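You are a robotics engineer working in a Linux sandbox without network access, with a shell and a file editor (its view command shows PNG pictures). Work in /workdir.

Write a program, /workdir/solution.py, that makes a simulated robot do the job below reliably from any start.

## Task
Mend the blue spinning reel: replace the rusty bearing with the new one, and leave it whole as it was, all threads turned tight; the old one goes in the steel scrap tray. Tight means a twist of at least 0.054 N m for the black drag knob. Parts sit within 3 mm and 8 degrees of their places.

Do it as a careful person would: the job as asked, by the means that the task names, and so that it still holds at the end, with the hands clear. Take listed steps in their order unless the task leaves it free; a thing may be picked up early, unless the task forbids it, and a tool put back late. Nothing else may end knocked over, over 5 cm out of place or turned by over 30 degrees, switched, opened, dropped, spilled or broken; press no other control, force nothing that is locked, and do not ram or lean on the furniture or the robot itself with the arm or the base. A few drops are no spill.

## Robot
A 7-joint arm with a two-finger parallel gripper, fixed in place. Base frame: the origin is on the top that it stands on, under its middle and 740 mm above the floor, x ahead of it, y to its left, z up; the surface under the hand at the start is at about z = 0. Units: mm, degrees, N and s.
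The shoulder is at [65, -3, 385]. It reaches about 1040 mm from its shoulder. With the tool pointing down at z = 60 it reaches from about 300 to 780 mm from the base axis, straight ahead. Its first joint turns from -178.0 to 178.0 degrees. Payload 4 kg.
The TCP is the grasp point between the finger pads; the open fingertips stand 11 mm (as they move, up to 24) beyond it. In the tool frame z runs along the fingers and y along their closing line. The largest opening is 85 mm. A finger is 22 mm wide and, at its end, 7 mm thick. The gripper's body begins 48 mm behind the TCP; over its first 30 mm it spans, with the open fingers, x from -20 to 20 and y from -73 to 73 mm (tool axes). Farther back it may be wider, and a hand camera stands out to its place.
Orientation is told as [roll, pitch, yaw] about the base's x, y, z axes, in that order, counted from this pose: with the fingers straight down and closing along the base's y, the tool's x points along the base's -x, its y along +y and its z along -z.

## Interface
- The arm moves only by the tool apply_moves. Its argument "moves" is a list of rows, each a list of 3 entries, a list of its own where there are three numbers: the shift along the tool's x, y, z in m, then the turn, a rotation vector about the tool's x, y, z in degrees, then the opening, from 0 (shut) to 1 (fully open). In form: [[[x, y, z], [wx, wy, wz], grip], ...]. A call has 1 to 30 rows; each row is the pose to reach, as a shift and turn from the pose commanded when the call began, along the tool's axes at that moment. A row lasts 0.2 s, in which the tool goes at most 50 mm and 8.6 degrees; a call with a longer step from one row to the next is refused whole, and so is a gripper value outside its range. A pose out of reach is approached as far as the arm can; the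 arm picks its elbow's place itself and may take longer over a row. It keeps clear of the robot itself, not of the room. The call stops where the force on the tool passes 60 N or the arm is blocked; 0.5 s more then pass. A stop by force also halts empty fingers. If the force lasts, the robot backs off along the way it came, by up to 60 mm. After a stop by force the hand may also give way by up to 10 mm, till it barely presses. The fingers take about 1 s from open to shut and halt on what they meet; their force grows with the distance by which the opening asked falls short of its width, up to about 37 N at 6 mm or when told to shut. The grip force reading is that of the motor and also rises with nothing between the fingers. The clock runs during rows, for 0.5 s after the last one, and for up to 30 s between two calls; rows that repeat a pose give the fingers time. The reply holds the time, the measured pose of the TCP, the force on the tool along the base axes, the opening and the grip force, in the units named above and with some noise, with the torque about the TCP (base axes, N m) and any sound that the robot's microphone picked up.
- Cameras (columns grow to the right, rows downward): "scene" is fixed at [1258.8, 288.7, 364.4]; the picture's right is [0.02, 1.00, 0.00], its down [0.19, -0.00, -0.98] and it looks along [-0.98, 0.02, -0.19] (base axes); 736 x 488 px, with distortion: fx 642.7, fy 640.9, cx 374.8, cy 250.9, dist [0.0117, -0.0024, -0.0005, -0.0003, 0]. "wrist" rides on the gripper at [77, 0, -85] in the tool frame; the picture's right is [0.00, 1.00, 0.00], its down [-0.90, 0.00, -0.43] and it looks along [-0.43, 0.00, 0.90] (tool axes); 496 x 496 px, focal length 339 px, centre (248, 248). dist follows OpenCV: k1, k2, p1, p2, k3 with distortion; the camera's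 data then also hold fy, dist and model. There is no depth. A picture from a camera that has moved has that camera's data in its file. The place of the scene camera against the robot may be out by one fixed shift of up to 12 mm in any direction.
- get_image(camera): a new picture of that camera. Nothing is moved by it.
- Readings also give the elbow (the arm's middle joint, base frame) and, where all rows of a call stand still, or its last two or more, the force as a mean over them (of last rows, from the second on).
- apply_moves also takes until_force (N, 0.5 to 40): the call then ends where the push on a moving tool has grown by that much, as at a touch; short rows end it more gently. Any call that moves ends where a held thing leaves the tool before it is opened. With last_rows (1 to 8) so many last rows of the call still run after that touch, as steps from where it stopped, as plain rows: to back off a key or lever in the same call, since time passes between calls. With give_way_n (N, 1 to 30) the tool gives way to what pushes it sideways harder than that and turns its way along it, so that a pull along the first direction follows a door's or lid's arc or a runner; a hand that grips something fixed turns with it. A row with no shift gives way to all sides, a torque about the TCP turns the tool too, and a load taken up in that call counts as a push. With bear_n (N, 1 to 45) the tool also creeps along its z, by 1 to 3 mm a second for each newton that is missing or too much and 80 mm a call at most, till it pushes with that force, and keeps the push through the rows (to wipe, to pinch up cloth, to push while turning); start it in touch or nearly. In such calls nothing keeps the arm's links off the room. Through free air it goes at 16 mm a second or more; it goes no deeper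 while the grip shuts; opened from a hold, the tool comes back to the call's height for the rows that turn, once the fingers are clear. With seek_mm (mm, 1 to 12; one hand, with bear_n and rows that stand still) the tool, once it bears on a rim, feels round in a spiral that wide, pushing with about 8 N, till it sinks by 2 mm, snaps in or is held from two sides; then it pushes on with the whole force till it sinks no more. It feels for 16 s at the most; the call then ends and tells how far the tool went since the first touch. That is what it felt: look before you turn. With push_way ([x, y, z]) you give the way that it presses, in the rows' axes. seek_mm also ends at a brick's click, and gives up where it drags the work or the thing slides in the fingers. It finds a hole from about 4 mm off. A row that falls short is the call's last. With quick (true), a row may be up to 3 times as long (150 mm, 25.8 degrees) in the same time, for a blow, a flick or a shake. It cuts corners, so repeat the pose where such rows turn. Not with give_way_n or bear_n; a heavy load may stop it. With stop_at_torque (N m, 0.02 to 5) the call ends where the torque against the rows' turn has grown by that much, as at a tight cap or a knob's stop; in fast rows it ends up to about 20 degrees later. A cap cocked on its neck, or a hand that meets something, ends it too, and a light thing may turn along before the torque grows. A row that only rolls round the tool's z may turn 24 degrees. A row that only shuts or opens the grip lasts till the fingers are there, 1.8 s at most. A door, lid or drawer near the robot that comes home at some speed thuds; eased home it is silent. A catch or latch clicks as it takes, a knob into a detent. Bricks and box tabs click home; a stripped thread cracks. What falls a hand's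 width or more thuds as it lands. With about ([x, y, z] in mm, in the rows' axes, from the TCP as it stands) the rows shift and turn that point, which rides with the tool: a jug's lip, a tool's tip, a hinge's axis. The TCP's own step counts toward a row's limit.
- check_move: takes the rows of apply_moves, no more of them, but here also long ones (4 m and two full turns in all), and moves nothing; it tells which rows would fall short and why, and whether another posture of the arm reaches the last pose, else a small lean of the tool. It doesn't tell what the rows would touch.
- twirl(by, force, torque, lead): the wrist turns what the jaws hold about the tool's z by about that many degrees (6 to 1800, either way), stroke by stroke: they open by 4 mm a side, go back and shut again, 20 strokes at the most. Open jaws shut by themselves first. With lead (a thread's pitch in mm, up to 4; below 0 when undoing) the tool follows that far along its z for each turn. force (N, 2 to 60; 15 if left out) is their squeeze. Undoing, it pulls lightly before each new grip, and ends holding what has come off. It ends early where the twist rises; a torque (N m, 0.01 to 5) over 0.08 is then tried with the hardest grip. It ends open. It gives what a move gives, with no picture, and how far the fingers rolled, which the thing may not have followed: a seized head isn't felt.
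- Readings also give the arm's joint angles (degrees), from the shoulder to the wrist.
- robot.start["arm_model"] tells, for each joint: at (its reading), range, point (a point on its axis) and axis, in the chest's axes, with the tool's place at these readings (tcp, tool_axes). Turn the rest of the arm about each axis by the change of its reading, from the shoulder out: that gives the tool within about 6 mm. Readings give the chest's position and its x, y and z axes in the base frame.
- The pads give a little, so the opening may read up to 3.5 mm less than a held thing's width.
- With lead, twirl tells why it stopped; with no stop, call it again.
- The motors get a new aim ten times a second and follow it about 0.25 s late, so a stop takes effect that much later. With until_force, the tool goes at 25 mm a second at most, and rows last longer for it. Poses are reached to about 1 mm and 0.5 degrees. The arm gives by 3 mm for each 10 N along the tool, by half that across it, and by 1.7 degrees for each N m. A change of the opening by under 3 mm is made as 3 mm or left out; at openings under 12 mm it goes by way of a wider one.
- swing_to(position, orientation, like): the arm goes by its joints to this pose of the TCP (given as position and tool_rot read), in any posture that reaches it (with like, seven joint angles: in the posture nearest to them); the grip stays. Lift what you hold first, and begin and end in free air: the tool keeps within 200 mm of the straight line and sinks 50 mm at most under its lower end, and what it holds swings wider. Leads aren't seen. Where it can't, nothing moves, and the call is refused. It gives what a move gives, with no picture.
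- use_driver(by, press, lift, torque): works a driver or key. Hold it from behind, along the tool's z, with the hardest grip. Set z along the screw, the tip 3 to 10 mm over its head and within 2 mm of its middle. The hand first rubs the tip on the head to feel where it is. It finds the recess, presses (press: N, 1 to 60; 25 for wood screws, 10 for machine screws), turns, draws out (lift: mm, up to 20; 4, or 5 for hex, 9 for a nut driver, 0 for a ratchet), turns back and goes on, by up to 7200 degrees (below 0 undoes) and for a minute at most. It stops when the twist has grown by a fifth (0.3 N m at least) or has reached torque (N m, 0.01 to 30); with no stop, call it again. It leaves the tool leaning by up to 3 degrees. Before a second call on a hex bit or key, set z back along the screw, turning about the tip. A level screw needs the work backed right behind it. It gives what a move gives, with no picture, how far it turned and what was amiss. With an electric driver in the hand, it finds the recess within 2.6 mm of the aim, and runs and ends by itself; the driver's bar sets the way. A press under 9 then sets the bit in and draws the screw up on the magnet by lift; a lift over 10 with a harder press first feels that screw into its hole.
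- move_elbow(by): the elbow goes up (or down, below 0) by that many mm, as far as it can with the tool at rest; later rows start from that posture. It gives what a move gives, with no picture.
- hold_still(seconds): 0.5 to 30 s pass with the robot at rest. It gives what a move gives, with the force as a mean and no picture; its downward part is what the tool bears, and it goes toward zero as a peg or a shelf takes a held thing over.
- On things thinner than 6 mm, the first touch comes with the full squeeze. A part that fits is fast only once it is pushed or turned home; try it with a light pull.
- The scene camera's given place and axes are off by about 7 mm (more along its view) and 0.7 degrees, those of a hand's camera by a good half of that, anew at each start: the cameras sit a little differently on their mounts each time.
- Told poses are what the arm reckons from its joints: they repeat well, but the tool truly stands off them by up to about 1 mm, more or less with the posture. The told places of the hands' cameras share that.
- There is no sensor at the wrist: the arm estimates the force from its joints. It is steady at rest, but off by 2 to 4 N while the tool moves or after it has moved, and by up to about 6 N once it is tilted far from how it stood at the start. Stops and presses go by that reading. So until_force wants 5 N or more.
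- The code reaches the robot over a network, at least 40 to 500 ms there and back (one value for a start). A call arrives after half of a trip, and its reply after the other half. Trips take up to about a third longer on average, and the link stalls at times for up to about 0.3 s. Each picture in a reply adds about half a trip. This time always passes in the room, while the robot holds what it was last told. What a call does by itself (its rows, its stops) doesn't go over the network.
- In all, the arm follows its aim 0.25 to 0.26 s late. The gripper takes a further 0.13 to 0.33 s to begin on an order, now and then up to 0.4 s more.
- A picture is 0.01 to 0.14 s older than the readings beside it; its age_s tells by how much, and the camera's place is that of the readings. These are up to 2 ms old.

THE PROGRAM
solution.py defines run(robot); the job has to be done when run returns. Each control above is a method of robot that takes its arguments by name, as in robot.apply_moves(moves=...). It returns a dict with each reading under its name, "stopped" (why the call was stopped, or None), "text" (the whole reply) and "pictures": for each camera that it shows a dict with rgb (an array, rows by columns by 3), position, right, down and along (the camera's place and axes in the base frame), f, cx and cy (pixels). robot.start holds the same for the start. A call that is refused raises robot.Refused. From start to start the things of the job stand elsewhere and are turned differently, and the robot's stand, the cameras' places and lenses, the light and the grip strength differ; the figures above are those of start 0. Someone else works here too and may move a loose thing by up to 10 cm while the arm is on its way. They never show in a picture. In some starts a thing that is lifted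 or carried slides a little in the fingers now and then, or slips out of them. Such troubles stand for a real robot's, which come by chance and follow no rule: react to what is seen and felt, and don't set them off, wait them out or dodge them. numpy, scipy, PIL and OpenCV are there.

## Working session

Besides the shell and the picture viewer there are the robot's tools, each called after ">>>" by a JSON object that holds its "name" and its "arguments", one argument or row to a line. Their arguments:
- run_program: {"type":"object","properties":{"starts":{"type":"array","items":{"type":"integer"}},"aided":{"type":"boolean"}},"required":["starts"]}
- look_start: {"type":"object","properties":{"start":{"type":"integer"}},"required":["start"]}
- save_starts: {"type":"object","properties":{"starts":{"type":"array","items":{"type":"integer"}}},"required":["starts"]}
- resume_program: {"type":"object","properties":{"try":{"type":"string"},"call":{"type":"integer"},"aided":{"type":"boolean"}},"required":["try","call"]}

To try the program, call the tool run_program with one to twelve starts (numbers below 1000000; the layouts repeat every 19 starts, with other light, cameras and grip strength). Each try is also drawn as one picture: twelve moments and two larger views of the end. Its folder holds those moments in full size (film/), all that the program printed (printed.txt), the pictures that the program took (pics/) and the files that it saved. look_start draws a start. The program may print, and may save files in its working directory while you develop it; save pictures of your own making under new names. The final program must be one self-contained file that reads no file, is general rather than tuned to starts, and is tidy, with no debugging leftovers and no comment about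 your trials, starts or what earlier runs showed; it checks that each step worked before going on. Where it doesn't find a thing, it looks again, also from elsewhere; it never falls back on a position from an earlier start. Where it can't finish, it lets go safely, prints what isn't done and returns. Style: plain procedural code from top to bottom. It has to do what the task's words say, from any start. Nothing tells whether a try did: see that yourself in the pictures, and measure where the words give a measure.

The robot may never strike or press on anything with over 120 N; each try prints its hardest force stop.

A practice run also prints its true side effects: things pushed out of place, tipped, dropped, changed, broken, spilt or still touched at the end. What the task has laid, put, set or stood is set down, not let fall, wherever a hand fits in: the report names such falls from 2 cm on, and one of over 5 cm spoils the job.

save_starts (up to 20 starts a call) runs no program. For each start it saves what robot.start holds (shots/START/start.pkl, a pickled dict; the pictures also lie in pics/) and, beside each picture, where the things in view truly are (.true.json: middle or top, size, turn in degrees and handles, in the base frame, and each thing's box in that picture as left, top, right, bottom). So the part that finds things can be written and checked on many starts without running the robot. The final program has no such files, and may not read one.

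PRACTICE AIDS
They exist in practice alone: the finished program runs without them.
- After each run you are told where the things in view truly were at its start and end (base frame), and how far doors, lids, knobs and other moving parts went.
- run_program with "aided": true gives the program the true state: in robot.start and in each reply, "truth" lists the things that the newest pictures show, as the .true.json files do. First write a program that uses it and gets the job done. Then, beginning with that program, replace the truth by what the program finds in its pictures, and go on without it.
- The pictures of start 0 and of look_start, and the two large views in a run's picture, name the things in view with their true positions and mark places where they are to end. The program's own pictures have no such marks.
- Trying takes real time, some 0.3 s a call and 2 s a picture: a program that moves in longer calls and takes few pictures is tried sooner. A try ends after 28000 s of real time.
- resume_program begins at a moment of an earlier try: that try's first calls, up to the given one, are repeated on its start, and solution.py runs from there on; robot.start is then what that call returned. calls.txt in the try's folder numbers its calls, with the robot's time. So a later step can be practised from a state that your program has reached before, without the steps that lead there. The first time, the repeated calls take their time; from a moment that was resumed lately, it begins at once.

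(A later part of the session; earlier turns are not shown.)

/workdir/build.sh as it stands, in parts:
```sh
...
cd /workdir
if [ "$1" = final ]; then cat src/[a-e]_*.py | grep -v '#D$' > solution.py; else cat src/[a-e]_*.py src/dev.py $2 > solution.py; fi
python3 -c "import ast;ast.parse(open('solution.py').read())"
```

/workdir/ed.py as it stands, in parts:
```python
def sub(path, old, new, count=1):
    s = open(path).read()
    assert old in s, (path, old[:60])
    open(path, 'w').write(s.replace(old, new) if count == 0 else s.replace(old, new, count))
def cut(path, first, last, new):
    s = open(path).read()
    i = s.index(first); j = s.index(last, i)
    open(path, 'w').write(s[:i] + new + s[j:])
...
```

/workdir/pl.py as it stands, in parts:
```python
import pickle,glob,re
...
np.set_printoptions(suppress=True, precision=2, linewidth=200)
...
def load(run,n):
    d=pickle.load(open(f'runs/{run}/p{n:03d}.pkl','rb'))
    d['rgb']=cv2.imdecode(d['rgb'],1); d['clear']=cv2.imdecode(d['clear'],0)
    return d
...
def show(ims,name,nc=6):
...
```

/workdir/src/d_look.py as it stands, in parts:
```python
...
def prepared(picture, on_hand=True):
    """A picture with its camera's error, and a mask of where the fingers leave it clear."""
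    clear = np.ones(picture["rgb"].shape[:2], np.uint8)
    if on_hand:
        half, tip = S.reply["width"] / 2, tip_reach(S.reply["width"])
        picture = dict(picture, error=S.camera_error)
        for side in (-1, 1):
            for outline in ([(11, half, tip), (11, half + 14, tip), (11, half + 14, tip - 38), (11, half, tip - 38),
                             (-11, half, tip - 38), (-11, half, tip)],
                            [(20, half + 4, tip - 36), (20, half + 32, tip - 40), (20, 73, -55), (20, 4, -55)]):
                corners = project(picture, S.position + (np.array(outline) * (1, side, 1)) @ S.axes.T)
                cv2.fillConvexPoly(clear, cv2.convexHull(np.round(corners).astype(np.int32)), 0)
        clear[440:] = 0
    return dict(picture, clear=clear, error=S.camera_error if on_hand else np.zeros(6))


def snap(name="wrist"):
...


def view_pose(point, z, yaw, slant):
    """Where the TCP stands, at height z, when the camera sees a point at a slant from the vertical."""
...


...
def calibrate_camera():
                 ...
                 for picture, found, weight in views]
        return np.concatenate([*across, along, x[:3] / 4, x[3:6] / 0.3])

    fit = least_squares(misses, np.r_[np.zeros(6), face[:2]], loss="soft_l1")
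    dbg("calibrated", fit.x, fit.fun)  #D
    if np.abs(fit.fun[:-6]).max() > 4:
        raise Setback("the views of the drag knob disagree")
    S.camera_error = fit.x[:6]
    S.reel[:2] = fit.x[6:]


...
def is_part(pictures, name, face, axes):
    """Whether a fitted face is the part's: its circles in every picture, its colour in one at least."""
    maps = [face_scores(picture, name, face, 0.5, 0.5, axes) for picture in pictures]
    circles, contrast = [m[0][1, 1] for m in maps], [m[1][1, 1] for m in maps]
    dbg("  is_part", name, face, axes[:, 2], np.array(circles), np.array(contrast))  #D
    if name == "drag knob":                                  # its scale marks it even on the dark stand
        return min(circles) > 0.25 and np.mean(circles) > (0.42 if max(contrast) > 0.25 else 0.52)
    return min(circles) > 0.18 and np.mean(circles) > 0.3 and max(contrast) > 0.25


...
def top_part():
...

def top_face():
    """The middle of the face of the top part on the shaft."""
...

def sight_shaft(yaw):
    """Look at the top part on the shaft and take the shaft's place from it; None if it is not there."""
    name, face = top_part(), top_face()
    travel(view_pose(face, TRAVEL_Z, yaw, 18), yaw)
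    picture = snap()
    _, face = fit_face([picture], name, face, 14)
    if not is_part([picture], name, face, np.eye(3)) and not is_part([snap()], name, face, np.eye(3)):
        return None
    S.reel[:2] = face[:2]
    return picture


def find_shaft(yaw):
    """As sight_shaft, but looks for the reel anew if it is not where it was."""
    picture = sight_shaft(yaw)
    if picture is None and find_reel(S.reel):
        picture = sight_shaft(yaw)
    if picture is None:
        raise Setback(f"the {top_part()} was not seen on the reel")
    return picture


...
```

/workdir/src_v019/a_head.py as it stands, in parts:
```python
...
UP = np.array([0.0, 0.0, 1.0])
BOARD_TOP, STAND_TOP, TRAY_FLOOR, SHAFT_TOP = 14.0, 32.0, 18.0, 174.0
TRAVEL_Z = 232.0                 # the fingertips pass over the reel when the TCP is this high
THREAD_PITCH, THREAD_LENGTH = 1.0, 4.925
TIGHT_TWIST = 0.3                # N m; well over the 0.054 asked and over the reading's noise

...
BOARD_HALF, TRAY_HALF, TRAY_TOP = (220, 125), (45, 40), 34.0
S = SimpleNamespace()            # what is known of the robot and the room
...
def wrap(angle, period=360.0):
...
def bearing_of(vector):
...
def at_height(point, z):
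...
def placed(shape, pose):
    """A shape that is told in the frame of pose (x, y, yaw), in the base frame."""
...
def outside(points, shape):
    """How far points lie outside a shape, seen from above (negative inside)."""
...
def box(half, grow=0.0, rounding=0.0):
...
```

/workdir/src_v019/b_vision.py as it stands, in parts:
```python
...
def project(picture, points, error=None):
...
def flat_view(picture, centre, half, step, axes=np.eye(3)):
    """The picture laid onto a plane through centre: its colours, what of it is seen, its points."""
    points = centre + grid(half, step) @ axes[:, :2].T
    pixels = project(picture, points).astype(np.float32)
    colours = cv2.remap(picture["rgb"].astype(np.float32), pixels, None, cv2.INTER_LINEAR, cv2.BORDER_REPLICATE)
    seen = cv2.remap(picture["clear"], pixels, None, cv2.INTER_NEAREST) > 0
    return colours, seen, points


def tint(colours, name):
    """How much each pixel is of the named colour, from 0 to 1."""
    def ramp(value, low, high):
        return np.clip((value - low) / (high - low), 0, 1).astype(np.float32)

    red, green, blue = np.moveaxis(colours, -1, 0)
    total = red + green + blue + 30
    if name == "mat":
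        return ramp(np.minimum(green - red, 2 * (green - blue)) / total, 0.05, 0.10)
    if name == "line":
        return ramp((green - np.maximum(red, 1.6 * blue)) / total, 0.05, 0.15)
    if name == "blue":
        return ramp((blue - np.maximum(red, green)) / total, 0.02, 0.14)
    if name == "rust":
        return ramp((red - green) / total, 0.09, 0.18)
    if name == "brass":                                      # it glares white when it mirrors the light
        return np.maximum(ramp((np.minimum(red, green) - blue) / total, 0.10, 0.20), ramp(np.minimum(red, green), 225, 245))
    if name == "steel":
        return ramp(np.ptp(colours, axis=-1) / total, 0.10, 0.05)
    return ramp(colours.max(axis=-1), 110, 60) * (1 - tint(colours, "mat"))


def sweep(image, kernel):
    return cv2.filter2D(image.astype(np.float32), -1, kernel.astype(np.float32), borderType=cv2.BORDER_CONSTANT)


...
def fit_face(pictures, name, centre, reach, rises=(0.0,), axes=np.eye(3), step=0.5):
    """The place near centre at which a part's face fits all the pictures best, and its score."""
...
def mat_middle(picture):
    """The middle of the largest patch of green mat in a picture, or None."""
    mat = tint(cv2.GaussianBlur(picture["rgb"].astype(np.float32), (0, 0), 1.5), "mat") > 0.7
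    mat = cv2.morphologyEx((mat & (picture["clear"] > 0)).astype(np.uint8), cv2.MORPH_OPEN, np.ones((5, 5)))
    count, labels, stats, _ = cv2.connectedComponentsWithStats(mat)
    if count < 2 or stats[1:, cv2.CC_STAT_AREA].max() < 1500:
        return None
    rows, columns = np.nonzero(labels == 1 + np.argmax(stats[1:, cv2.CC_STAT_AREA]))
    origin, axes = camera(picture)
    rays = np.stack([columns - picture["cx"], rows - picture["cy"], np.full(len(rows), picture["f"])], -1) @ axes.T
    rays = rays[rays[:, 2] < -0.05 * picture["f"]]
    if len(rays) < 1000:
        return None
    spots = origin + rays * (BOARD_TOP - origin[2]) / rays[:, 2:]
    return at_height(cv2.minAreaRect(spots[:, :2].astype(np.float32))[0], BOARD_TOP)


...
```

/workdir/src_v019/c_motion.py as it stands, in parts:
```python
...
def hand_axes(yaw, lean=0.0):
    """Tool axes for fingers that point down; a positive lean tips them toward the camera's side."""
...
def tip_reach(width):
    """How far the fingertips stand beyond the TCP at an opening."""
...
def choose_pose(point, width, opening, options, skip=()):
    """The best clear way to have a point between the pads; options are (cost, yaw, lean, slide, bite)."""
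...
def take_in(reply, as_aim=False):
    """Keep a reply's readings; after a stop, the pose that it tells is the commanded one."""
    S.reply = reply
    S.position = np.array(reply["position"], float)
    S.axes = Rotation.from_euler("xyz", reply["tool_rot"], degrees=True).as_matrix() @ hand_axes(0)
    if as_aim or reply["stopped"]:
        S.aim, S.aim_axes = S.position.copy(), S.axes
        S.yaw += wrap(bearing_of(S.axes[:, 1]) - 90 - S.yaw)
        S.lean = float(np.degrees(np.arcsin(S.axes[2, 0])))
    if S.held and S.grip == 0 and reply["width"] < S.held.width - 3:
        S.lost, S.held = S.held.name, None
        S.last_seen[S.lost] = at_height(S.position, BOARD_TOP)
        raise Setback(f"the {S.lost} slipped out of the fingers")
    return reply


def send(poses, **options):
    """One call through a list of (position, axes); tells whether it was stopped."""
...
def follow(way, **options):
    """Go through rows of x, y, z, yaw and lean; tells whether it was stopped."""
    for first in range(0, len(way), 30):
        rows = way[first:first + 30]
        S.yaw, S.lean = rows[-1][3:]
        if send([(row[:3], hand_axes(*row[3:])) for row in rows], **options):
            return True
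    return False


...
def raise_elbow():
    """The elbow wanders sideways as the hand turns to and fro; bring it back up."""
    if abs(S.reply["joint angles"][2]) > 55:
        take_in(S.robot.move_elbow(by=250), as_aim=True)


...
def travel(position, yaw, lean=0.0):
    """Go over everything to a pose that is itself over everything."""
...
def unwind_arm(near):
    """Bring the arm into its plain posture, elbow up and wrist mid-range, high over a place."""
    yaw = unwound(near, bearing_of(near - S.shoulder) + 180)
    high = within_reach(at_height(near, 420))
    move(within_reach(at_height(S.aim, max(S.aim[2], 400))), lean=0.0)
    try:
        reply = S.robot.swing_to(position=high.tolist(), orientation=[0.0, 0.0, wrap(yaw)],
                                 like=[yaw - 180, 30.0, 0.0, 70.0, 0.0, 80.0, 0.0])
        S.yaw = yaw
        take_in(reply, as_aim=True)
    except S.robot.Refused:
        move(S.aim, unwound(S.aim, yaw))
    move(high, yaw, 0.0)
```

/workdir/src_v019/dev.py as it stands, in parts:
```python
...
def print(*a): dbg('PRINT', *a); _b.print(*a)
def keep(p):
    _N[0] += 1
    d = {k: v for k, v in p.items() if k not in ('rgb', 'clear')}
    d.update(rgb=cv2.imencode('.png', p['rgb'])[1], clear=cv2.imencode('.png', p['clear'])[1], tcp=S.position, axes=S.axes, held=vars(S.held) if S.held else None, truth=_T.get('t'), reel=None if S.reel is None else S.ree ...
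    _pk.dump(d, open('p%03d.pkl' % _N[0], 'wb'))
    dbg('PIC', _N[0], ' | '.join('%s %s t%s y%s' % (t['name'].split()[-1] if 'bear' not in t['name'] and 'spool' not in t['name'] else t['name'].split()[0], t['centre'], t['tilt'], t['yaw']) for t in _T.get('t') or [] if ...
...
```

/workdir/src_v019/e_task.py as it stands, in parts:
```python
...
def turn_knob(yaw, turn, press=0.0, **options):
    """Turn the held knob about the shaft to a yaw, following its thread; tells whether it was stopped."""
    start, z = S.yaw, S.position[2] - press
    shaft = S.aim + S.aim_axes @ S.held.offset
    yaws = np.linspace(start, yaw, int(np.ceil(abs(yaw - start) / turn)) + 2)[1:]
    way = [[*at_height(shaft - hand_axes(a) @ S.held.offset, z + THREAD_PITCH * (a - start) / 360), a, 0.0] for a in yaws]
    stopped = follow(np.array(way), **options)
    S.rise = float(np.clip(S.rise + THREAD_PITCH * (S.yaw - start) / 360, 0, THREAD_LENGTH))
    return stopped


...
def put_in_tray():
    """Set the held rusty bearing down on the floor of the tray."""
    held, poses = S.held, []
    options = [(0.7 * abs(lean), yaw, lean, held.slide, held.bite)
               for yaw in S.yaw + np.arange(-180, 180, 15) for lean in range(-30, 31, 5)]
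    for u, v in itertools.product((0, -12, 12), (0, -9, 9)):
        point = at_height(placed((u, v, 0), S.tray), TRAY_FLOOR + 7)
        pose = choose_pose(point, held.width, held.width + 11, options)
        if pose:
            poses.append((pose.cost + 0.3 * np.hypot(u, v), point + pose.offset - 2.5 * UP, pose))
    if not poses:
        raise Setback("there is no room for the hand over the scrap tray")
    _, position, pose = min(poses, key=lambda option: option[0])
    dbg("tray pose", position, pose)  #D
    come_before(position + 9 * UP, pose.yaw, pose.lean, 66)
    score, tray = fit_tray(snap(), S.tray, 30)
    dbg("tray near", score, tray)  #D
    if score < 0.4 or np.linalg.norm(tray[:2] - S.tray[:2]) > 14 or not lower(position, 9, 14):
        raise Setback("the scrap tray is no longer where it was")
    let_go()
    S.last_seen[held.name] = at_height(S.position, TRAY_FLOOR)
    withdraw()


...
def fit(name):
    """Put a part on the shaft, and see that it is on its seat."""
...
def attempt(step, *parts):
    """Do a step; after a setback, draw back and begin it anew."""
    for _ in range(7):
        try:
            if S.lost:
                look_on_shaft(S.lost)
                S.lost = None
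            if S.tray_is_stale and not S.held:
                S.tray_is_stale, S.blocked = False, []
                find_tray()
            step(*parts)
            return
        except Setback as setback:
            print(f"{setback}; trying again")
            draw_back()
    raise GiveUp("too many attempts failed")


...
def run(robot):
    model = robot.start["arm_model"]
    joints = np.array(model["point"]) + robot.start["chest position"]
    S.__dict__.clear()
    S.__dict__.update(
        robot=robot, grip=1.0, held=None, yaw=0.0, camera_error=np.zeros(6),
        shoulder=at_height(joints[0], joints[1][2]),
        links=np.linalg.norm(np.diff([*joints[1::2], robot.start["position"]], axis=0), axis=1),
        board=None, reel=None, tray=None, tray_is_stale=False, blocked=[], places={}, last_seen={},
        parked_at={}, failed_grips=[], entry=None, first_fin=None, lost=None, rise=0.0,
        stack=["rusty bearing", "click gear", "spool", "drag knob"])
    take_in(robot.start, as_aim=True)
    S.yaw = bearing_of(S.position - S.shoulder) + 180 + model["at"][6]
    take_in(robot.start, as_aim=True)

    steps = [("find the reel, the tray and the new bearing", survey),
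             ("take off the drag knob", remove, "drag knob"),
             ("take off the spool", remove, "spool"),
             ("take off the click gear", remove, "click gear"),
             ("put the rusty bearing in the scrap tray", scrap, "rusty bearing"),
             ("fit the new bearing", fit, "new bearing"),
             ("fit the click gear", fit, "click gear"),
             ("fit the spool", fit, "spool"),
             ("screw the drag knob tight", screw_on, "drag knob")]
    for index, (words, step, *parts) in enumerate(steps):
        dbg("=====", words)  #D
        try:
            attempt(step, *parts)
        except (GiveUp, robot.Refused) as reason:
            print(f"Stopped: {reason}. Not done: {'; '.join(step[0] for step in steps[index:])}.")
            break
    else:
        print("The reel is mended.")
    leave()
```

View /workdir/m.png

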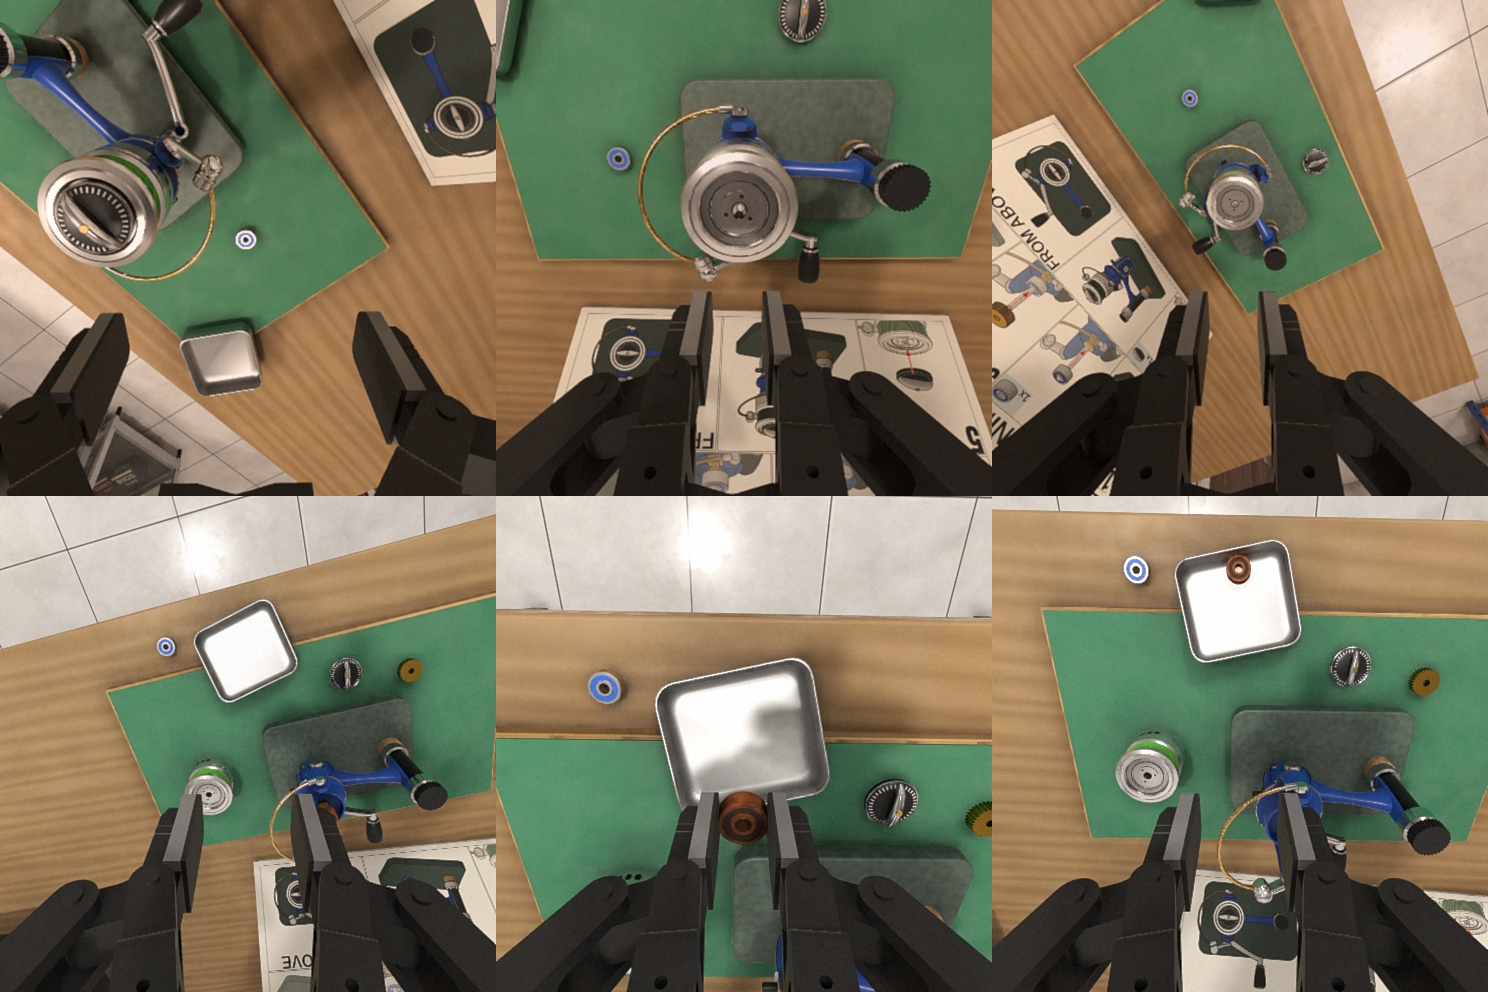

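```bash
cd /workdir && ls shots | tr '\n' ' '; cat > t17.py <<'EOF'
from pl import *
def pad(d,w):
    half,tip=w/2,tip_reach(w)
    pts=np.array([(11,s*(half+y),tip-z) for s in (-1,1) for y in np.linspace(1.5,4,4) for z in np.linspace(6,30,12)])
    px=project(d,d['tcp']+pts@d['axes'].T).round().astype(int)
    return px
for run in sorted(glob.glob('runs/0[12][5690]_*')):
    run=run[5:]
    if not glob.glob(f'runs/{run}/p010.pkl'): continue
    out=[]
    for n in (2,4,6,10):
        d=load(run,n); px=pad(d,85); c=np.median(d['rgb'][px[:,1],px[:,0]],0); out.append(c)
    d=load(run,4); m=tint(d['rgb'].astype(np.float32),'mat')>0.9
    mc=np.median(d['rgb'][m],0)
    print(run,*[f'{c[1]:.0f} {c[0]/c[1]:.2f} {c[2]/c[1]:.2f} |' for c in out],'mat',mc,(mc/mc[1])[[0,2]])
d=load('020_start35',10); im=d['rgb'].copy(); px=pad(d,85); im[px[:,1],px[:,0]]=(255,0,0); show([im],'m.png',1)
EOF
python3 t17.py
```

```text
0 1 10 11 12 13 14 15 16 17 18 2 3 4 5 6 7 8 9 015_start1 74 1.04 0.99 | 59 1.10 0.97 | 102 1.02 1.01 | 68 1.04 0.99 | mat [ 70. 117.  93.] [0.6  0.79]
015_start10 41 1.05 0.90 | 37 1.08 0.95 | 44 1.00 0.95 | 73 1.01 0.92 | mat [ 70. 118.  88.] [0.59 0.75]
015_start11 80 1.07 0.94 | 109 1.05 0.94 | 84 1.07 0.91 | 88 1.05 0.97 | mat [ 77. 124.  94.] [0.62 0.76]
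015_start14 98 1.05 0.98 | 142 1.02 1.01 | 93 1.05 0.95 | 118 1.01 0.99 | mat [ 90. 149. 117.] [0.6  0.79]
015_start15 40 0.90 0.95 | 42 1.02 0.96 | 36 1.00 0.94 | 101 0.94 0.99 | mat [ 76. 136. 107.] [0.56 0.79]
015_start16 52 1.09 0.90 | 63 1.10 0.90 | 48 1.06 0.89 | 65 1.04 0.89 | mat [ 71. 117.  85.] [0.61 0.73]
015_start2 40 1.05 0.97 | 78 1.01 0.97 | 36 1.04 0.96 | 90 1.00 1.00 | mat [ 72. 123.  96.] [0.59 0.78]
015_start4 76 1.17 0.88 | 71 1.12 0.94 | 75 1.15 0.89 | 96 1.08 0.93 | mat [ 78. 120.  89.] [0.65 0.74]
015_start5 40 0.99 1.04 | 32 1.06 0.97 | 30 1.03 0.97 | 82 1.01 1.01 | mat [ 65. 111.  89.] [0.59 0.8 ]
015_start6 35 1.00 0.97 | 49 1.06 0.95 | 34 1.03 0.93 | 94 1.00 0.98 | mat [ 65. 111.  86.] [0.59 0.77]
015_start7 68 1.03 0.93 | 71 1.04 0.93 | 72 1.03 0.93 | 110 1.00 0.98 | mat [ 85. 144. 112.] [0.59 0.78]
015_start8 73 1.10 0.92 | 113 1.08 0.95 | 96 1.11 0.93 | 81 1.05 0.91 | mat [ 94. 149. 112.] [0.63 0.75]
016_start0 40 0.95 0.95 | 42 1.04 0.96 | 46 1.00 0.96 | 122 0.98 1.01 | mat [ 82. 142. 111.] [0.58 0.78]
016_start12 61 1.05 0.93 | 88 1.03 0.97 | 83 1.06 0.93 | 94 1.01 0.97 | mat [ 74. 124.  96.] [0.6  0.77]
016_start13 81 0.97 0.92 | 66 1.02 0.94 | 108 0.96 0.98 | 70 0.96 0.94 | mat [ 70. 123.  95.] [0.57 0.77]
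016_start14 98 1.05 0.98 | 142 1.02 1.01 | 68 1.06 0.85 | 104 0.99 0.97 | mat [ 90. 149. 117.] [0.6  0.79]
016_start15 40 0.90 0.95 | 48 1.01 0.97 | 35 0.97 0.94 | 89 0.96 0.99 | mat [ 76. 136. 107.] [0.56 0.79]
016_start16 52 1.09 0.90 | 60 1.08 0.90 | 33 1.08 0.89 | 66 1.05 0.88 | mat [ 71. 117.  85.] [0.61 0.73]
016_start17 78 1.08 0.87 | 33 1.03 0.94 | 37 1.07 0.92 | 94 1.01 0.97 | mat [ 70. 117.  89.] [0.6  0.76]
016_start18 53 1.04 1.00 | 93 1.02 0.98 | 92 1.01 0.96 | 86 1.00 0.93 | mat [ 80. 136. 105.] [0.59 0.77]
016_start3 78 1.02 0.96 | 80 1.03 0.97 | 84 1.02 0.95 | 80 0.99 0.99 | mat [ 77. 133. 104.] [0.58 0.78]
016_start6 35 1.00 0.97 | 48 1.05 0.93 | 40 1.01 0.94 | 86 1.01 0.98 | mat [ 65. 111.  86.] [0.59 0.77]
016_start8 73 1.10 0.92 | 112 1.08 0.95 | 105 1.10 0.91 | 78 1.06 0.92 | mat [ 94. 149. 112.] [0.63 0.75]
016_start9 48 1.04 0.90 | 48 1.12 0.92 | 46 1.04 0.87 | 113 1.04 0.92 | mat [ 90. 149. 108.] [0.6  0.72]
019_start13 81 0.97 0.92 | 65 1.03 0.96 | 107 0.97 0.99 | 70 0.97 0.95 | mat [ 70. 123.  95.] [0.57 0.77]
019_start19 68 1.01 0.96 | 66 1.03 0.94 | 65 1.02 0.94 | 90 0.97 1.00 | mat [ 63. 109.  85.] [0.58 0.78]
019_start20 43 1.02 0.93 | 46 1.02 0.93 | 45 0.98 0.92 | 75 0.99 0.94 | mat [ 83. 145. 109.] [0.57 0.75]
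019_start21 64 1.04 0.95 | 44 1.02 0.98 | 70 1.04 0.96 | 107 0.98 0.97 | mat [ 75. 127.  98.] [0.59 0.77]
019_start22 38 1.04 0.97 | 68 1.04 0.98 | 71 1.07 0.94 | 74 1.03 0.99 | mat [ 70. 119.  93.] [0.59 0.78]
019_start23 68 1.04 0.96 | 78 1.06 0.93 | 74 1.06 0.93 | 87 1.01 0.95 | mat [ 74. 123.  93.] [0.6  0.76]
019_start24 94 1.07 0.92 | 94 1.10 0.89 | 92 1.07 0.90 | 102 1.07 0.92 | mat [ 90. 146. 106.] [0.62 0.73]
019_start25 85 1.02 0.99 | 102 1.04 0.98 | 96 1.04 0.97 | 107 1.01 1.00 | mat [ 89. 147. 117.] [0.61 0.8 ]
019_start26 66 1.08 0.90 | 46 1.07 0.93 | 88 1.07 0.90 | 96 1.02 0.94 | mat [ 83. 139. 103.] [0.6  0.74]
019_start28 78 0.91 0.97 | 96 0.99 0.92 | 66 0.99 0.95 | 82 0.99 0.96 | mat [ 70. 122.  95.] [0.57 0.78]
019_start32 34 1.01 0.93 | 38 1.01 0.95 | 36 1.01 0.93 | 77 1.01 0.95 | mat [ 73. 125.  97.] [0.58 0.78]
019_start36 72 1.05 0.94 | 62 1.05 0.94 | 78 1.06 0.93 | 103 1.03 0.97 | mat [ 81. 134. 102.] [0.6  0.76]
020_start27 42 1.04 0.93 | 43 1.05 0.93 | 38 1.08 0.92 | 84 1.02 0.93 | mat [ 77. 130.  98.] [0.59 0.75]
020_start29 72 0.99 0.99 | 90 0.99 0.99 | 99 1.00 0.96 | 84 0.94 0.96 | mat [ 83. 146. 115.] [0.57 0.79]
020_start30 54 1.04 0.98 | 35 1.06 0.97 | 50 1.05 0.96 | 89 0.99 0.98 | mat [ 67. 114.  89.] [0.59 0.78]
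020_start31 72 1.03 0.96 | 88 1.03 0.93 | 91 1.04 0.91 | 106 1.01 0.95 | mat [ 81. 137. 104.] [0.59 0.76]
020_start33 38 1.11 0.91 | 36 1.08 0.96 | 38 1.08 0.95 | 87 1.01 0.96 | mat [ 69. 115.  87.] [0.6  0.76]
020_start34 76 1.03 0.95 | 94 1.02 0.91 | 77 1.03 0.92 | 81 1.00 0.94 | mat [ 68. 116.  87.] [0.59 0.75]
020_start35 64 1.17 0.86 | 95 1.15 0.88 | 73 1.18 0.85 | 81 1.17 0.85 | mat [ 81. 122.  85.] [0.66 0.7 ]
020_start37 64 1.05 0.88 | 96 1.06 0.91 | 88 1.01 0.93 | 78 1.08 0.90 | mat [ 77. 126.  92.] [0.61 0.73]
020_start38 49 1.04 1.00 | 70 1.02 1.01 | 48 1.11 0.97 | 100 1.00 1.03 | mat [ 73. 123.  98.] [0.59 0.8 ]
020_start39 47 0.98 0.93 | 46 1.04 0.93 | 44 1.02 0.92 | 76 1.01 0.95 | mat [ 86. 146. 113.] [0.59 0.77]
020_start40 72 1.09 0.92 | 114 1.06 0.81 | 99 1.07 0.90 | 100 1.04 0.93 | mat [ 78. 127.  92.] [0.61 0.72]
020_start41 52 1.11 0.95 | 42 1.06 0.92 | 39 1.10 0.88 | 94 1.05 0.94 | mat [ 73. 120.  90.] [0.61 0.75]
```

View /workdir/m.png

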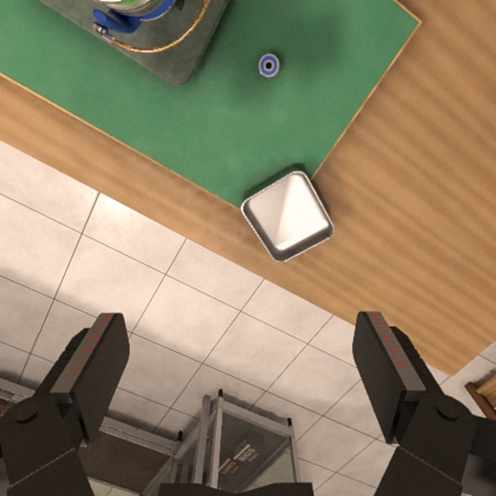

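```bash
cd /workdir && cat > t18.py <<'EOF'
import glob,re,collections,numpy as np
D=collections.defaultdict(list)
for f in sorted(glob.glob('runs/019_*/log.txt')+glob.glob('runs/020_*/log.txt')):
    for l in open(f):
        m=re.match(r'  is_part (.*?) \[(.*?)\] \[(.*?)\] \[(.*?)\] \[(.*?)\]',l)
        if m:
            face=np.array(m[2].split(),float); c=np.array(m[4].split(),float); k=np.array(m[5].split(),float)
            D[(m[1],'shaft' if face[2]>100 else 'loose',len(c))].append((c.min(),c.mean(),k.max(),f[5:16]))
        m=re.match(r'in hand (.*?) ([\d.]+) \[',l)
        if m: D[(m[1],'hand',1)].append((float(m[2]),)*3+(f[5:16],))
        m=re.match(r'(tray again|tray near|tray|cal) ([\d.]+) \[',l)
        if m: D[(m[1],'',1)].append((float(m[2]),)*3+(f[5:16],))
        m=re.match(r'board ([\d.]+) .* reel ([\d.]+)',l)
        if m: D[('board/reel','',1)].append((float(m[1]),float(m[2]),0,f[5:16]))
for k in sorted(D):
    v=D[k]; print(k,len(v),*['| '+' '.join('%.2f'%x for x in sorted(a[i] for a in v)[:5]) for i in range(3)])
EOF
python3 t18.py; cat > t19.py <<'EOF'
from pl import *
for run in ('020_start35','020_start38','020_start40'):
    o=[]
    for n in range(2,40):
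        d=load(run,n); m=tint(d['rgb'].astype(np.float32),'mat')>0.9
        if m.sum()>3000: mc=np.mean(d['rgb'][m],0); o.append('%d %.2f %.2f'%(mc[1],mc[0]/mc[1],mc[2]/mc[1]))
    print(run,' | '.join(o))
EOF
python3 t19.py
```

```text
('board/reel', '', 1) 31 | 0.70 0.75 0.76 0.77 0.78 | 1.24 1.25 1.30 1.30 1.31 | 0.00 0.00 0.00 0.00 0.00
('cal', '', 1) 120 | 0.55 0.59 0.65 0.68 0.68 | 0.55 0.59 0.65 0.68 0.68 | 0.55 0.59 0.65 0.68 0.68
('click gear', 'hand', 1) 25 | 0.90 0.91 0.92 0.93 0.94 | 0.90 0.91 0.92 0.93 0.94 | 0.90 0.91 0.92 0.93 0.94
('click gear', 'loose', 2) 78 | 0.25 0.37 0.52 0.56 0.57 | 0.45 0.48 0.57 0.61 0.62 | 0.78 0.78 0.79 0.79 0.79
('click gear', 'shaft', 1) 52 | 0.39 0.40 0.42 0.43 0.43 | 0.39 0.40 0.42 0.43 0.43 | 0.69 0.70 0.70 0.70 0.70
('click gear', 'shaft', 2) 23 | 0.48 0.49 0.50 0.51 0.51 | 0.53 0.53 0.54 0.55 0.55 | 0.88 0.90 0.93 0.95 0.95
('collar', 'shaft', 1) 25 | 0.61 0.61 0.62 0.62 0.63 | 0.61 0.61 0.62 0.62 0.63 | 0.61 0.62 0.63 0.63 0.64
('drag knob', 'hand', 1) 28 | 0.40 0.43 0.45 0.45 0.45 | 0.40 0.43 0.45 0.45 0.45 | 0.40 0.43 0.45 0.45 0.45
('drag knob', 'loose', 2) 90 | 0.35 0.40 0.40 0.43 0.43 | 0.42 0.42 0.45 0.47 0.48 | 0.52 0.52 0.53 0.54 0.54
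('drag knob', 'shaft', 1) 24 | 0.51 0.57 0.58 0.62 0.65 | 0.51 0.57 0.58 0.62 0.65 | 0.49 0.50 0.51 0.52 0.53
('drag knob', 'shaft', 2) 22 | 0.53 0.58 0.59 0.62 0.62 | 0.59 0.60 0.61 0.66 0.66 | 0.57 0.58 0.58 0.60 0.60
('new bearing', 'hand', 1) 25 | 1.11 1.13 1.14 1.14 1.16 | 1.11 1.13 1.14 1.14 1.16 | 1.11 1.13 1.14 1.14 1.16
('new bearing', 'loose', 2) 119 | 0.10 0.14 0.15 0.22 0.23 | 0.27 0.30 0.34 0.42 0.47 | 0.36 0.40 0.48 0.58 0.60
('new bearing', 'shaft', 1) 26 | 0.50 0.50 0.50 0.50 0.51 | 0.50 0.50 0.50 0.50 0.51 | 0.68 0.70 0.71 0.72 0.73
('new bearing', 'shaft', 2) 23 | 0.54 0.55 0.55 0.56 0.58 | 0.60 0.60 0.61 0.62 0.62 | 0.78 0.87 0.88 0.88 0.89
('rusty bearing', 'loose', 2) 23 | 0.49 0.60 0.64 0.65 0.67 | 0.62 0.65 0.66 0.67 0.72 | 0.36 0.40 0.41 0.45 0.46
('rusty bearing', 'shaft', 1) 23 | 0.49 0.49 0.50 0.50 0.51 | 0.49 0.49 0.50 0.50 0.51 | 0.53 0.53 0.53 0.54 0.55
('spool', 'hand', 1) 27 | 0.54 0.58 0.59 0.62 0.63 | 0.54 0.58 0.59 0.62 0.63 | 0.54 0.58 0.59 0.62 0.63
('spool', 'loose', 2) 87 | 0.01 0.01 0.32 0.38 0.39 | 0.10 0.11 0.45 0.47 0.48 | 0.59 0.62 0.64 0.70 0.76
('spool', 'shaft', 1) 81 | 0.44 0.45 0.46 0.47 0.47 | 0.44 0.45 0.46 0.47 0.47 | 0.20 0.21 0.21 0.21 0.21
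('spool', 'shaft', 2) 23 | 0.42 0.43 0.43 0.46 0.47 | 0.45 0.46 0.47 0.47 0.48 | 0.52 0.58 0.60 0.60 0.60
('tray', '', 1) 71 | 0.77 0.84 0.84 0.85 0.88 | 0.77 0.84 0.84 0.85 0.88 | 0.77 0.84 0.84 0.85 0.88
('tray again', '', 1) 24 | 0.88 0.90 0.93 0.97 0.97 | 0.88 0.90 0.93 0.97 0.97 | 0.88 0.90 0.93 0.97 0.97
('tray near', '', 1) 23 | 0.93 0.94 0.94 0.95 0.96 | 0.93 0.94 0.94 0.95 0.96 | 0.93 0.94 0.94 0.95 0.96
020_start35 119 0.67 0.69 | 114 0.67 0.69 | 117 0.67 0.69 | 114 0.67 0.69 | 114 0.67 0.69 | 116 0.67 0.70 | 115 0.67 0.69 | 111 0.67 0.69 | 125 0.67 0.70 | 104 0.67 0.69 | 111 0.67 0.69 | 102 0.67 0.69 | 114 0.68 0.70 | 108 0.67 0.69 | 121 0.67 0.69 | 116 0.67 0.69 | 119 0.67 0.69 | 120 0.67 0.70 | 122 0.67 0.70 | 116 0.67 0.69 | 118 0.67 0.69 | 119 0.67 0.69 | 118 0.67 0.70 | 119 0.67 0.69 | 114 0.67 0.69 | 119 0.67 0.69 | 120 0.67 0.69 | 113 0.67 0.69 | 106 0.66 0.69 | 120 0.67 0.69 | 109 0.67 0.69 | 114 0.67 0.69 | 123 0.67 0.70 | 109 0.67 0.69 | 117 0.67 0.69 | 119 0.67 0.69 | 117 0.67 0.69 | 108 0.67 0.69
020_start38 104 0.59 0.80 | 106 0.59 0.80 | 118 0.60 0.80 | 110 0.60 0.80 | 97 0.59 0.80 | 101 0.60 0.80 | 108 0.59 0.80 | 107 0.59 0.80 | 106 0.59 0.79 | 100 0.59 0.80 | 104 0.59 0.79 | 111 0.59 0.80 | 108 0.60 0.80 | 104 0.59 0.79 | 111 0.59 0.80 | 105 0.59 0.78 | 102 0.59 0.80 | 107 0.60 0.80 | 107 0.60 0.80 | 106 0.60 0.80 | 99 0.59 0.79 | 99 0.59 0.80 | 92 0.59 0.79 | 105 0.59 0.80 | 98 0.59 0.80 | 96 0.59 0.80 | 100 0.59 0.80 | 90 0.59 0.80 | 85 0.59 0.80 | 99 0.59 0.80 | 111 0.60 0.80 | 104 0.59 0.80 | 102 0.59 0.80 | 113 0.60 0.80 | 101 0.59 0.79 | 104 0.59 0.80 | 104 0.60 0.80 | 98 0.59 0.80
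020_start40 124 0.63 0.73 | 126 0.63 0.73 | 122 0.63 0.73 | 118 0.63 0.73 | 135 0.63 0.74 | 133 0.63 0.74 | 126 0.63 0.73 | 112 0.62 0.73 | 123 0.62 0.73 | 121 0.63 0.73 | 127 0.62 0.72 | 133 0.63 0.74 | 121 0.62 0.73 | 115 0.62 0.72 | 123 0.63 0.73 | 118 0.62 0.72 | 128 0.63 0.73 | 118 0.62 0.72 | 122 0.63 0.73 | 105 0.62 0.73 | 114 0.62 0.73 | 115 0.62 0.73 | 114 0.62 0.73 | 113 0.62 0.73 | 130 0.63 0.74 | 116 0.62 0.73 | 122 0.63 0.73 | 122 0.63 0.73 | 115 0.62 0.73 | 101 0.63 0.73 | 98 0.63 0.73 | 131 0.63 0.73 | 121 0.62 0.73 | 120 0.63 0.73 | 118 0.62 0.73 | 113 0.63 0.73 | 130 0.63 0.74 | 110 0.62 0.73
```

```bash
cd /workdir && cat > t20.py <<'EOF'
from pl import *
ds=[]
for f in sorted(glob.glob('runs/0[12][5690]_*/log.txt')):
    for l in open(f):
        m=re.search(r'\) (\[.*?\]) (\[.*?\]) F .* j (\[.*?\])',l)
        if m:
            p,r,j=[np.array(eval(x),float) for x in m.groups()]
            ax=Rotation.from_euler('xyz',r,degrees=True).as_matrix()@hand_axes(0)
            ds.append((wrap(bearing_of(ax[:,1])-90-(bearing_of(p-np.array([65,-3,0]))+180+j[2])),np.degrees(np.arcsin(ax[2,0]))))
ds=np.array(ds); print(len(ds),np.percentile(ds[:,0],[0,1,50,99,100]), ds[np.argsort(-abs(ds[:,0]))[:5]])
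EOF
python3 t20.py; grep -h -E "^board|^calib|^tray" runs/020_start{37,41,31}/log.txt runs/019_start28/log.txt | cut -c1-90
```

```text
13020 [-58.05 -29.65  -4.83  23.23  59.19] [[ 59.19  50.  ]
 [ 59.19  50.  ]
 [ 58.25  50.  ]
 [-58.05   7.  ]
 [-58.05   7.  ]]
board 0.75 [497.78 378.84   0.  ] reel 1.30 [485.64 364.32 181.  ]
calibrated [  0.44  -4.23  -5.26  -0.02   0.08  -0.03 489.67 365.14] [ 0.29  0.71  0.1  -0
tray 0.84 [449.73 502.46   0.  ]
tray again 0.93 [448.37 505.88   0.  ]
tray 1.00 [447.3  509.25  10.  ]
tray pose [447.3  509.25  43.9 ] offset=[ 0.   0.  21.4] yaw=271.00 lean=0 slide=0.00 bite
tray near 0.99 [447.46 511.14  10.  ]
tray 0.95 [446.55 507.96  10.  ]
board 0.80 [627.45  83.17  45.  ] reel 1.37 [621.8   98.44  46.  ]
calibrated [ -2.6    0.49   0.23  -0.1   -0.15   0.09 618.73 102.22] [-0.29  0.58 -0.13  0
tray 0.91 [768.36  40.5   50.  ]
tray again 0.98 [768.41  40.27  40.  ]
tray 1.00 [768.74  39.85  40.  ]
tray pose [768.74  39.85  43.9 ] offset=[ 0.   0.  21.4] yaw=136.00 lean=0 slide=0.00 bite
tray near 0.99 [769.22  38.2   40.  ]
tray 0.95 [769.49  39.49  40.  ]
board 0.80 [556.99 160.26  45.  ] reel 1.24 [550.66 172.61  44.  ]
calibrated [ -0.05   1.11  -9.61  -0.08   0.03   0.04 548.63 172.73] [ 0.29  0.31 -0.04 -0
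tray 0.85 [756.99 168.95  50.  ]
tray again 0.90 [759.31 168.85  60.  ]
tray 0.92 [759.06 167.9   50.  ]
tray pose [759.06 167.9   43.89] offset=[ 0.    0.   21.39] yaw=134.00 lean=0 slide=0.00 b
tray near 0.96 [760.06 165.09  50.  ]
tray 0.88 [759.36 167.48  50.  ]
board 0.91 [585.1  123.16  45.  ] reel 1.41 [580.97 139.08  44.  ]
calibrated [  4.33  -1.12   8.18   0.11   0.02  -0.04 583.04 137.16] [-0.26 -0.36  0.12 -0
tray 0.96 [803.94 220.69 140.  ]
tray again 0.97 [803.76 220.67 140.  ]
tray 0.97 [804.71 221.77 140.  ]
tray pose [801.46 219.96  43.57] offset=[-3.25 -1.8  21.07] yaw=209.00 lean=10 slide=0.00 
tray near 0.93 [805.49 221.81 140.  ]
tray 0.92 [806.56 219.19 150.  ]
```

```bash
cd /workdir && cat > fix.py <<'EOF'
from ed import *
# white balance
sub(A, '''TIGHT_TWIST = 0.3 ''', '''MAT_COLOUR = (0.59, 1.0, 0.78)   # red, green and blue of the board's mat in white light
TIGHT_TWIST = 0.3 ''')
sub(B, '''    if name == "brass":                                      # it glares white when it mirrors the light
        return np.maximum(ramp((np.minimum(red, green) - blue) / total, 0.10, 0.20), ramp(np.minimum(red, green), 225, 245))''',
'''    if name == "brass":                                      # it glares white when it mirrors the light
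        return np.maximum(ramp((np.minimum(red, green) - blue) / total, 0.10, 0.20), ramp(green, 225, 245))''')
sub(B, '''def sweep(image, kernel):''', '''def balanced(rgb):
    """A picture's colours without the cast of the light and the camera, as the mat shows it."""
    colours = rgb.astype(np.float32)
    mat = colours[tint(cv2.GaussianBlur(colours, (0, 0), 1.5), "mat") > 0.8]
    if len(mat) < 3000:
        return colours
    usual = np.median(mat, axis=0)
    return np.minimum(colours * (usual[1] / usual * MAT_COLOUR).astype(np.float32), 255)


def sweep(image, kernel):''')
sub(B, 'cv2.remap(picture["rgb"].astype(np.float32), pixels', 'cv2.remap(picture["rgb"], pixels')
sub(B, 'cv2.GaussianBlur(picture["rgb"].astype(np.float32), (0, 0), 1.5), "mat") > 0.7', 'cv2.GaussianBlur(picture["rgb"], (0, 0), 1.5), "mat") > 0.7')
sub(D, '''    return dict(picture, clear=clear, error=S.camera_error if on_hand else np.zeros(6))''',
'''    return dict(picture, rgb=balanced(picture["rgb"]), clear=clear, error=S.camera_error if on_hand else np.zeros(6))''')
sub('src/dev.py', "cv2.imencode('.png', p['rgb'])", "cv2.imencode('.png', p['rgb'].round().astype(np.uint8))")
sub('pl.py', "d['rgb']=cv2.imdecode(d['rgb'],1);", "d['raw']=cv2.imdecode(d['rgb'],1); d['rgb']=balanced(d['raw']);")
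sub(D, '''    if name == "drag knob":                                  # its scale marks it even on the dark stand
        return min(circles) > 0.25 and np.mean(circles) > (0.42 if max(contrast) > 0.25 else 0.52)
    return min(circles) > 0.18 and np.mean(circles) > 0.3 and max(contrast) > 0.25''',
'''    if name == "drag knob":                                  # the grey stand may be as dark as the knob
        return min(circles) > 0.25 and np.mean(circles) > (0.38 if max(contrast) > 0.3 else 0.52)
    if name == "spool" and min(circles) > 0.38:              # and as grey as the spool
        return True
    return min(circles) > 0.18 and np.mean(circles) > 0.3 and max(contrast) > 0.25''')
cut(D, 'def sight_shaft(', 'def find_shaft(', '''def sight_shaft(yaw):
    """Look at the top part on the shaft and take the shaft's place from it; None if it is not there."""
    for slant in (18, 4):
        travel(view_pose(top_face(), TRAVEL_Z, yaw, slant), yaw)
        picture = snap()
        _, face = fit_face([picture], top_part(), top_face(), 14)
        if is_part([picture], top_part(), face, np.eye(3)):
            S.reel[:2] = face[:2]
            return picture
    return None


''')
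sub(D, '''    S.reel[:2] = fit.x[6:]
''', '''    S.board[:2] += fit.x[6:] - S.reel[:2]
    S.reel[:2] = fit.x[6:]
''')
# yaw from the aim and the wrist joint
sub(C, '''        S.aim, S.aim_axes = S.position.copy(), S.axes
        S.yaw += wrap(bearing_of(S.axes[:, 1]) - 90 - S.yaw)
        S.lean = float(np.degrees(np.arcsin(S.axes[2, 0])))
''', '''        S.aim, S.aim_axes = S.position.copy(), S.axes
    wound = bearing_of(S.position - S.shoulder) + 180 + reply["joint angles"][6]
    S.yaw = wound + wrap(bearing_of(S.aim_axes[:, 1]) - 90 - wound)
    S.lean = float(np.degrees(np.arcsin(S.aim_axes[2, 0])))
''')
sub(C, '''    for first in range(0, len(way), 30):
        rows = way[first:first + 30]
        S.yaw, S.lean = rows[-1][3:]
        if send([(row[:3], hand_axes(*row[3:])) for row in rows], **options):
            return True
    return False
''', '''    poses = [(row[:3], hand_axes(*row[3:])) for row in way]
    return any(send(poses[first:first + 30], **options) for first in range(0, len(poses), 30))
''')
sub(C, '''        take_in(S.robot.move_elbow(by=250), as_aim=True)''', '''        take_in(S.robot.move_elbow(by=250))''')
sub(C, '''        reply = S.robot.swing_to(position=high.tolist(), orientation=[0.0, 0.0, wrap(yaw)],
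                                 like=[yaw - 180, 30.0, 0.0, 70.0, 0.0, 80.0, 0.0])
        S.yaw = yaw
        take_in(reply, as_aim=True)
''', '''        take_in(S.robot.swing_to(position=high.tolist(), orientation=[0.0, 0.0, wrap(yaw)],
                                 like=[yaw - 180, 30.0, 0.0, 70.0, 0.0, 80.0, 0.0]), as_aim=True)
''')
sub(E, '''    take_in(robot.start, as_aim=True)
    S.yaw = bearing_of(S.position - S.shoulder) + 180 + model["at"][6]
    take_in(robot.start, as_aim=True)
''', '''    take_in(robot.start, as_aim=True)
''')
sub(E, "robot=robot, grip=1.0, held=None, yaw=0.0, camera_error", "robot=robot, grip=1.0, held=None, camera_error")
sub(E, '''    model = robot.start["arm_model"]
    joints = np.array(model["point"]) + robot.start["chest position"]''', '''    joints = np.array(robot.start["arm_model"]["point"]) + robot.start["chest position"]''')
sub(E, "int(np.ceil(abs(yaw - start) / turn)) + 2)[1:]", "int(np.ceil(abs(yaw - start) / turn)) + 1)")
sub(E, '''        except Setback as setback:
            print(f"{setback}; trying again")''', '''        except (Setback, S.robot.Refused) as setback:
            print(f"{setback}; trying again")''')
sub(E, '''    except Setback as setback:
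        print(setback)''', '''    except (Setback, S.robot.Refused) as setback:
        print(setback)''')
sub(E, "except (GiveUp, robot.Refused) as reason:\n            print(f\"Stopped", "except GiveUp as reason:\n            print(f\"Stopped")
sub(E, '''    for u, v in itertools.product((0, -12, 12), (0, -9, 9)):
        point = at_height(placed((u, v, 0), S.tray), TRAY_FLOOR + 7)
        pose = choose_pose(point, held.width, held.width + 11, options)
        if pose:
            poses.append((pose.cost + 0.3 * np.hypot(u, v), point + pose.offset - 2.5 * UP, pose))
''', '''    board = placed(box(BOARD_HALF), S.board)
    may_tip = outside(S.tray, board) < 7                     # it still lies flat, perhaps over the board's edge
    for u, v in itertools.product((0, -12, 12), (0, -10, 10)):
        point = at_height(placed((u, v, 0), S.tray), TRAY_FLOOR + 7)
        pose = choose_pose(point, held.width, held.width + 11, options)
        if pose:
            cost = pose.cost + 0.3 * np.hypot(u, v) + 3 * may_tip * max(0, outside(point, board) + 8)
            poses.append((cost, point + pose.offset - 2.5 * UP, pose))
''')
EOF
python3 fix.py && grep -n "S.yaw =\|S.yaw +=\|S.lean =\|S.yaw, S.lean =" src/*.py mkres.py; cat mkres.py; ./build.sh && python3 lint.py | grep -v "unused local"
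```

```text
src/c_motion.py:152:    S.yaw = wound + wrap(bearing_of(S.aim_axes[:, 1]) - 90 - wound)
src/c_motion.py:153:    S.lean = float(np.degrees(np.arcsin(S.aim_axes[2, 0])))
mkres.py:26:        S.yaw = unwound(S.position, S.yaw)
"""mkres.py run pic first_step 'extra python'  -> res.py, a harness that resumes the job at a step"""
import sys, pickle, numpy as np, re
run, n, first, extra = sys.argv[1], int(sys.argv[2]), int(sys.argv[3]), (sys.argv[4] if len(sys.argv) > 4 else 'pass')
d = pickle.load(open(f'runs/{run}/p{n:03d}.pkl', 'rb'))
s = int(run.split('start')[1].split('_')[0]) % 19
st = pickle.load(open(f'shots/{s}/start.pkl', 'rb'))
L = lambda a: 'np.array(%r)' % np.round(np.array(a, float), 3).tolist()
stack = {1: 4, 2: 3, 3: 2, 4: 1, 5: 0, 6: 1, 7: 2, 8: 3}[first]
stack = (['rusty bearing' if first < 5 else 'new bearing', 'click gear', 'spool', 'drag knob'])[:stack]
joints = np.array(st['arm_model']['point']) + st['chest position']
open('res.py', 'w').write(f'''
_run2 = run
def run(robot):
    start = dict(robot.start)
    start.setdefault("arm_model", {dict(point=np.array(st['arm_model']['point']).tolist())!r})
    start["arm_model"] = dict(start["arm_model"], at=start["joint angles"])
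    class R:
        def __getattr__(s, n): return start if n == "start" else getattr(robot, n)
    _run2(R())
_attempt = attempt; _K = [0]
def attempt(step, *parts):
    _K[0] += 1
    if _K[0] == 1:
        S.links = {L(np.linalg.norm(np.diff([*joints[1::2], st["position"]], axis=0), axis=1))}
        S.shoulder = {L([*joints[0][:2], joints[1][2]])}
        S.yaw = unwound(S.position, S.yaw)
        S.reel, S.board, S.tray, S.camera_error = {L(d['reel'])}, {L(d['board'])}, {L(d['tray'])}, {L(d['error'])}
        S.places = {{{', '.join('%r: %s' % (k, L(v)) for k, v in d['places'].items())}}}
        S.last_seen = dict(S.places); S.stack = {stack!r}; S.grip = min(1.0, S.reply["width"] / 85); S.first_fin = S.reel[2]
        {extra}
    if _K[0] > {first}: _attempt(step, *parts)
''')
unused []
S attrs not initialised ['__dict__', 'aim', 'aim_axes', 'axes', 'lean', 'position', 'reply', 'yaw']
long lines [1546, 1548, 1558, 1559, 1561]
```

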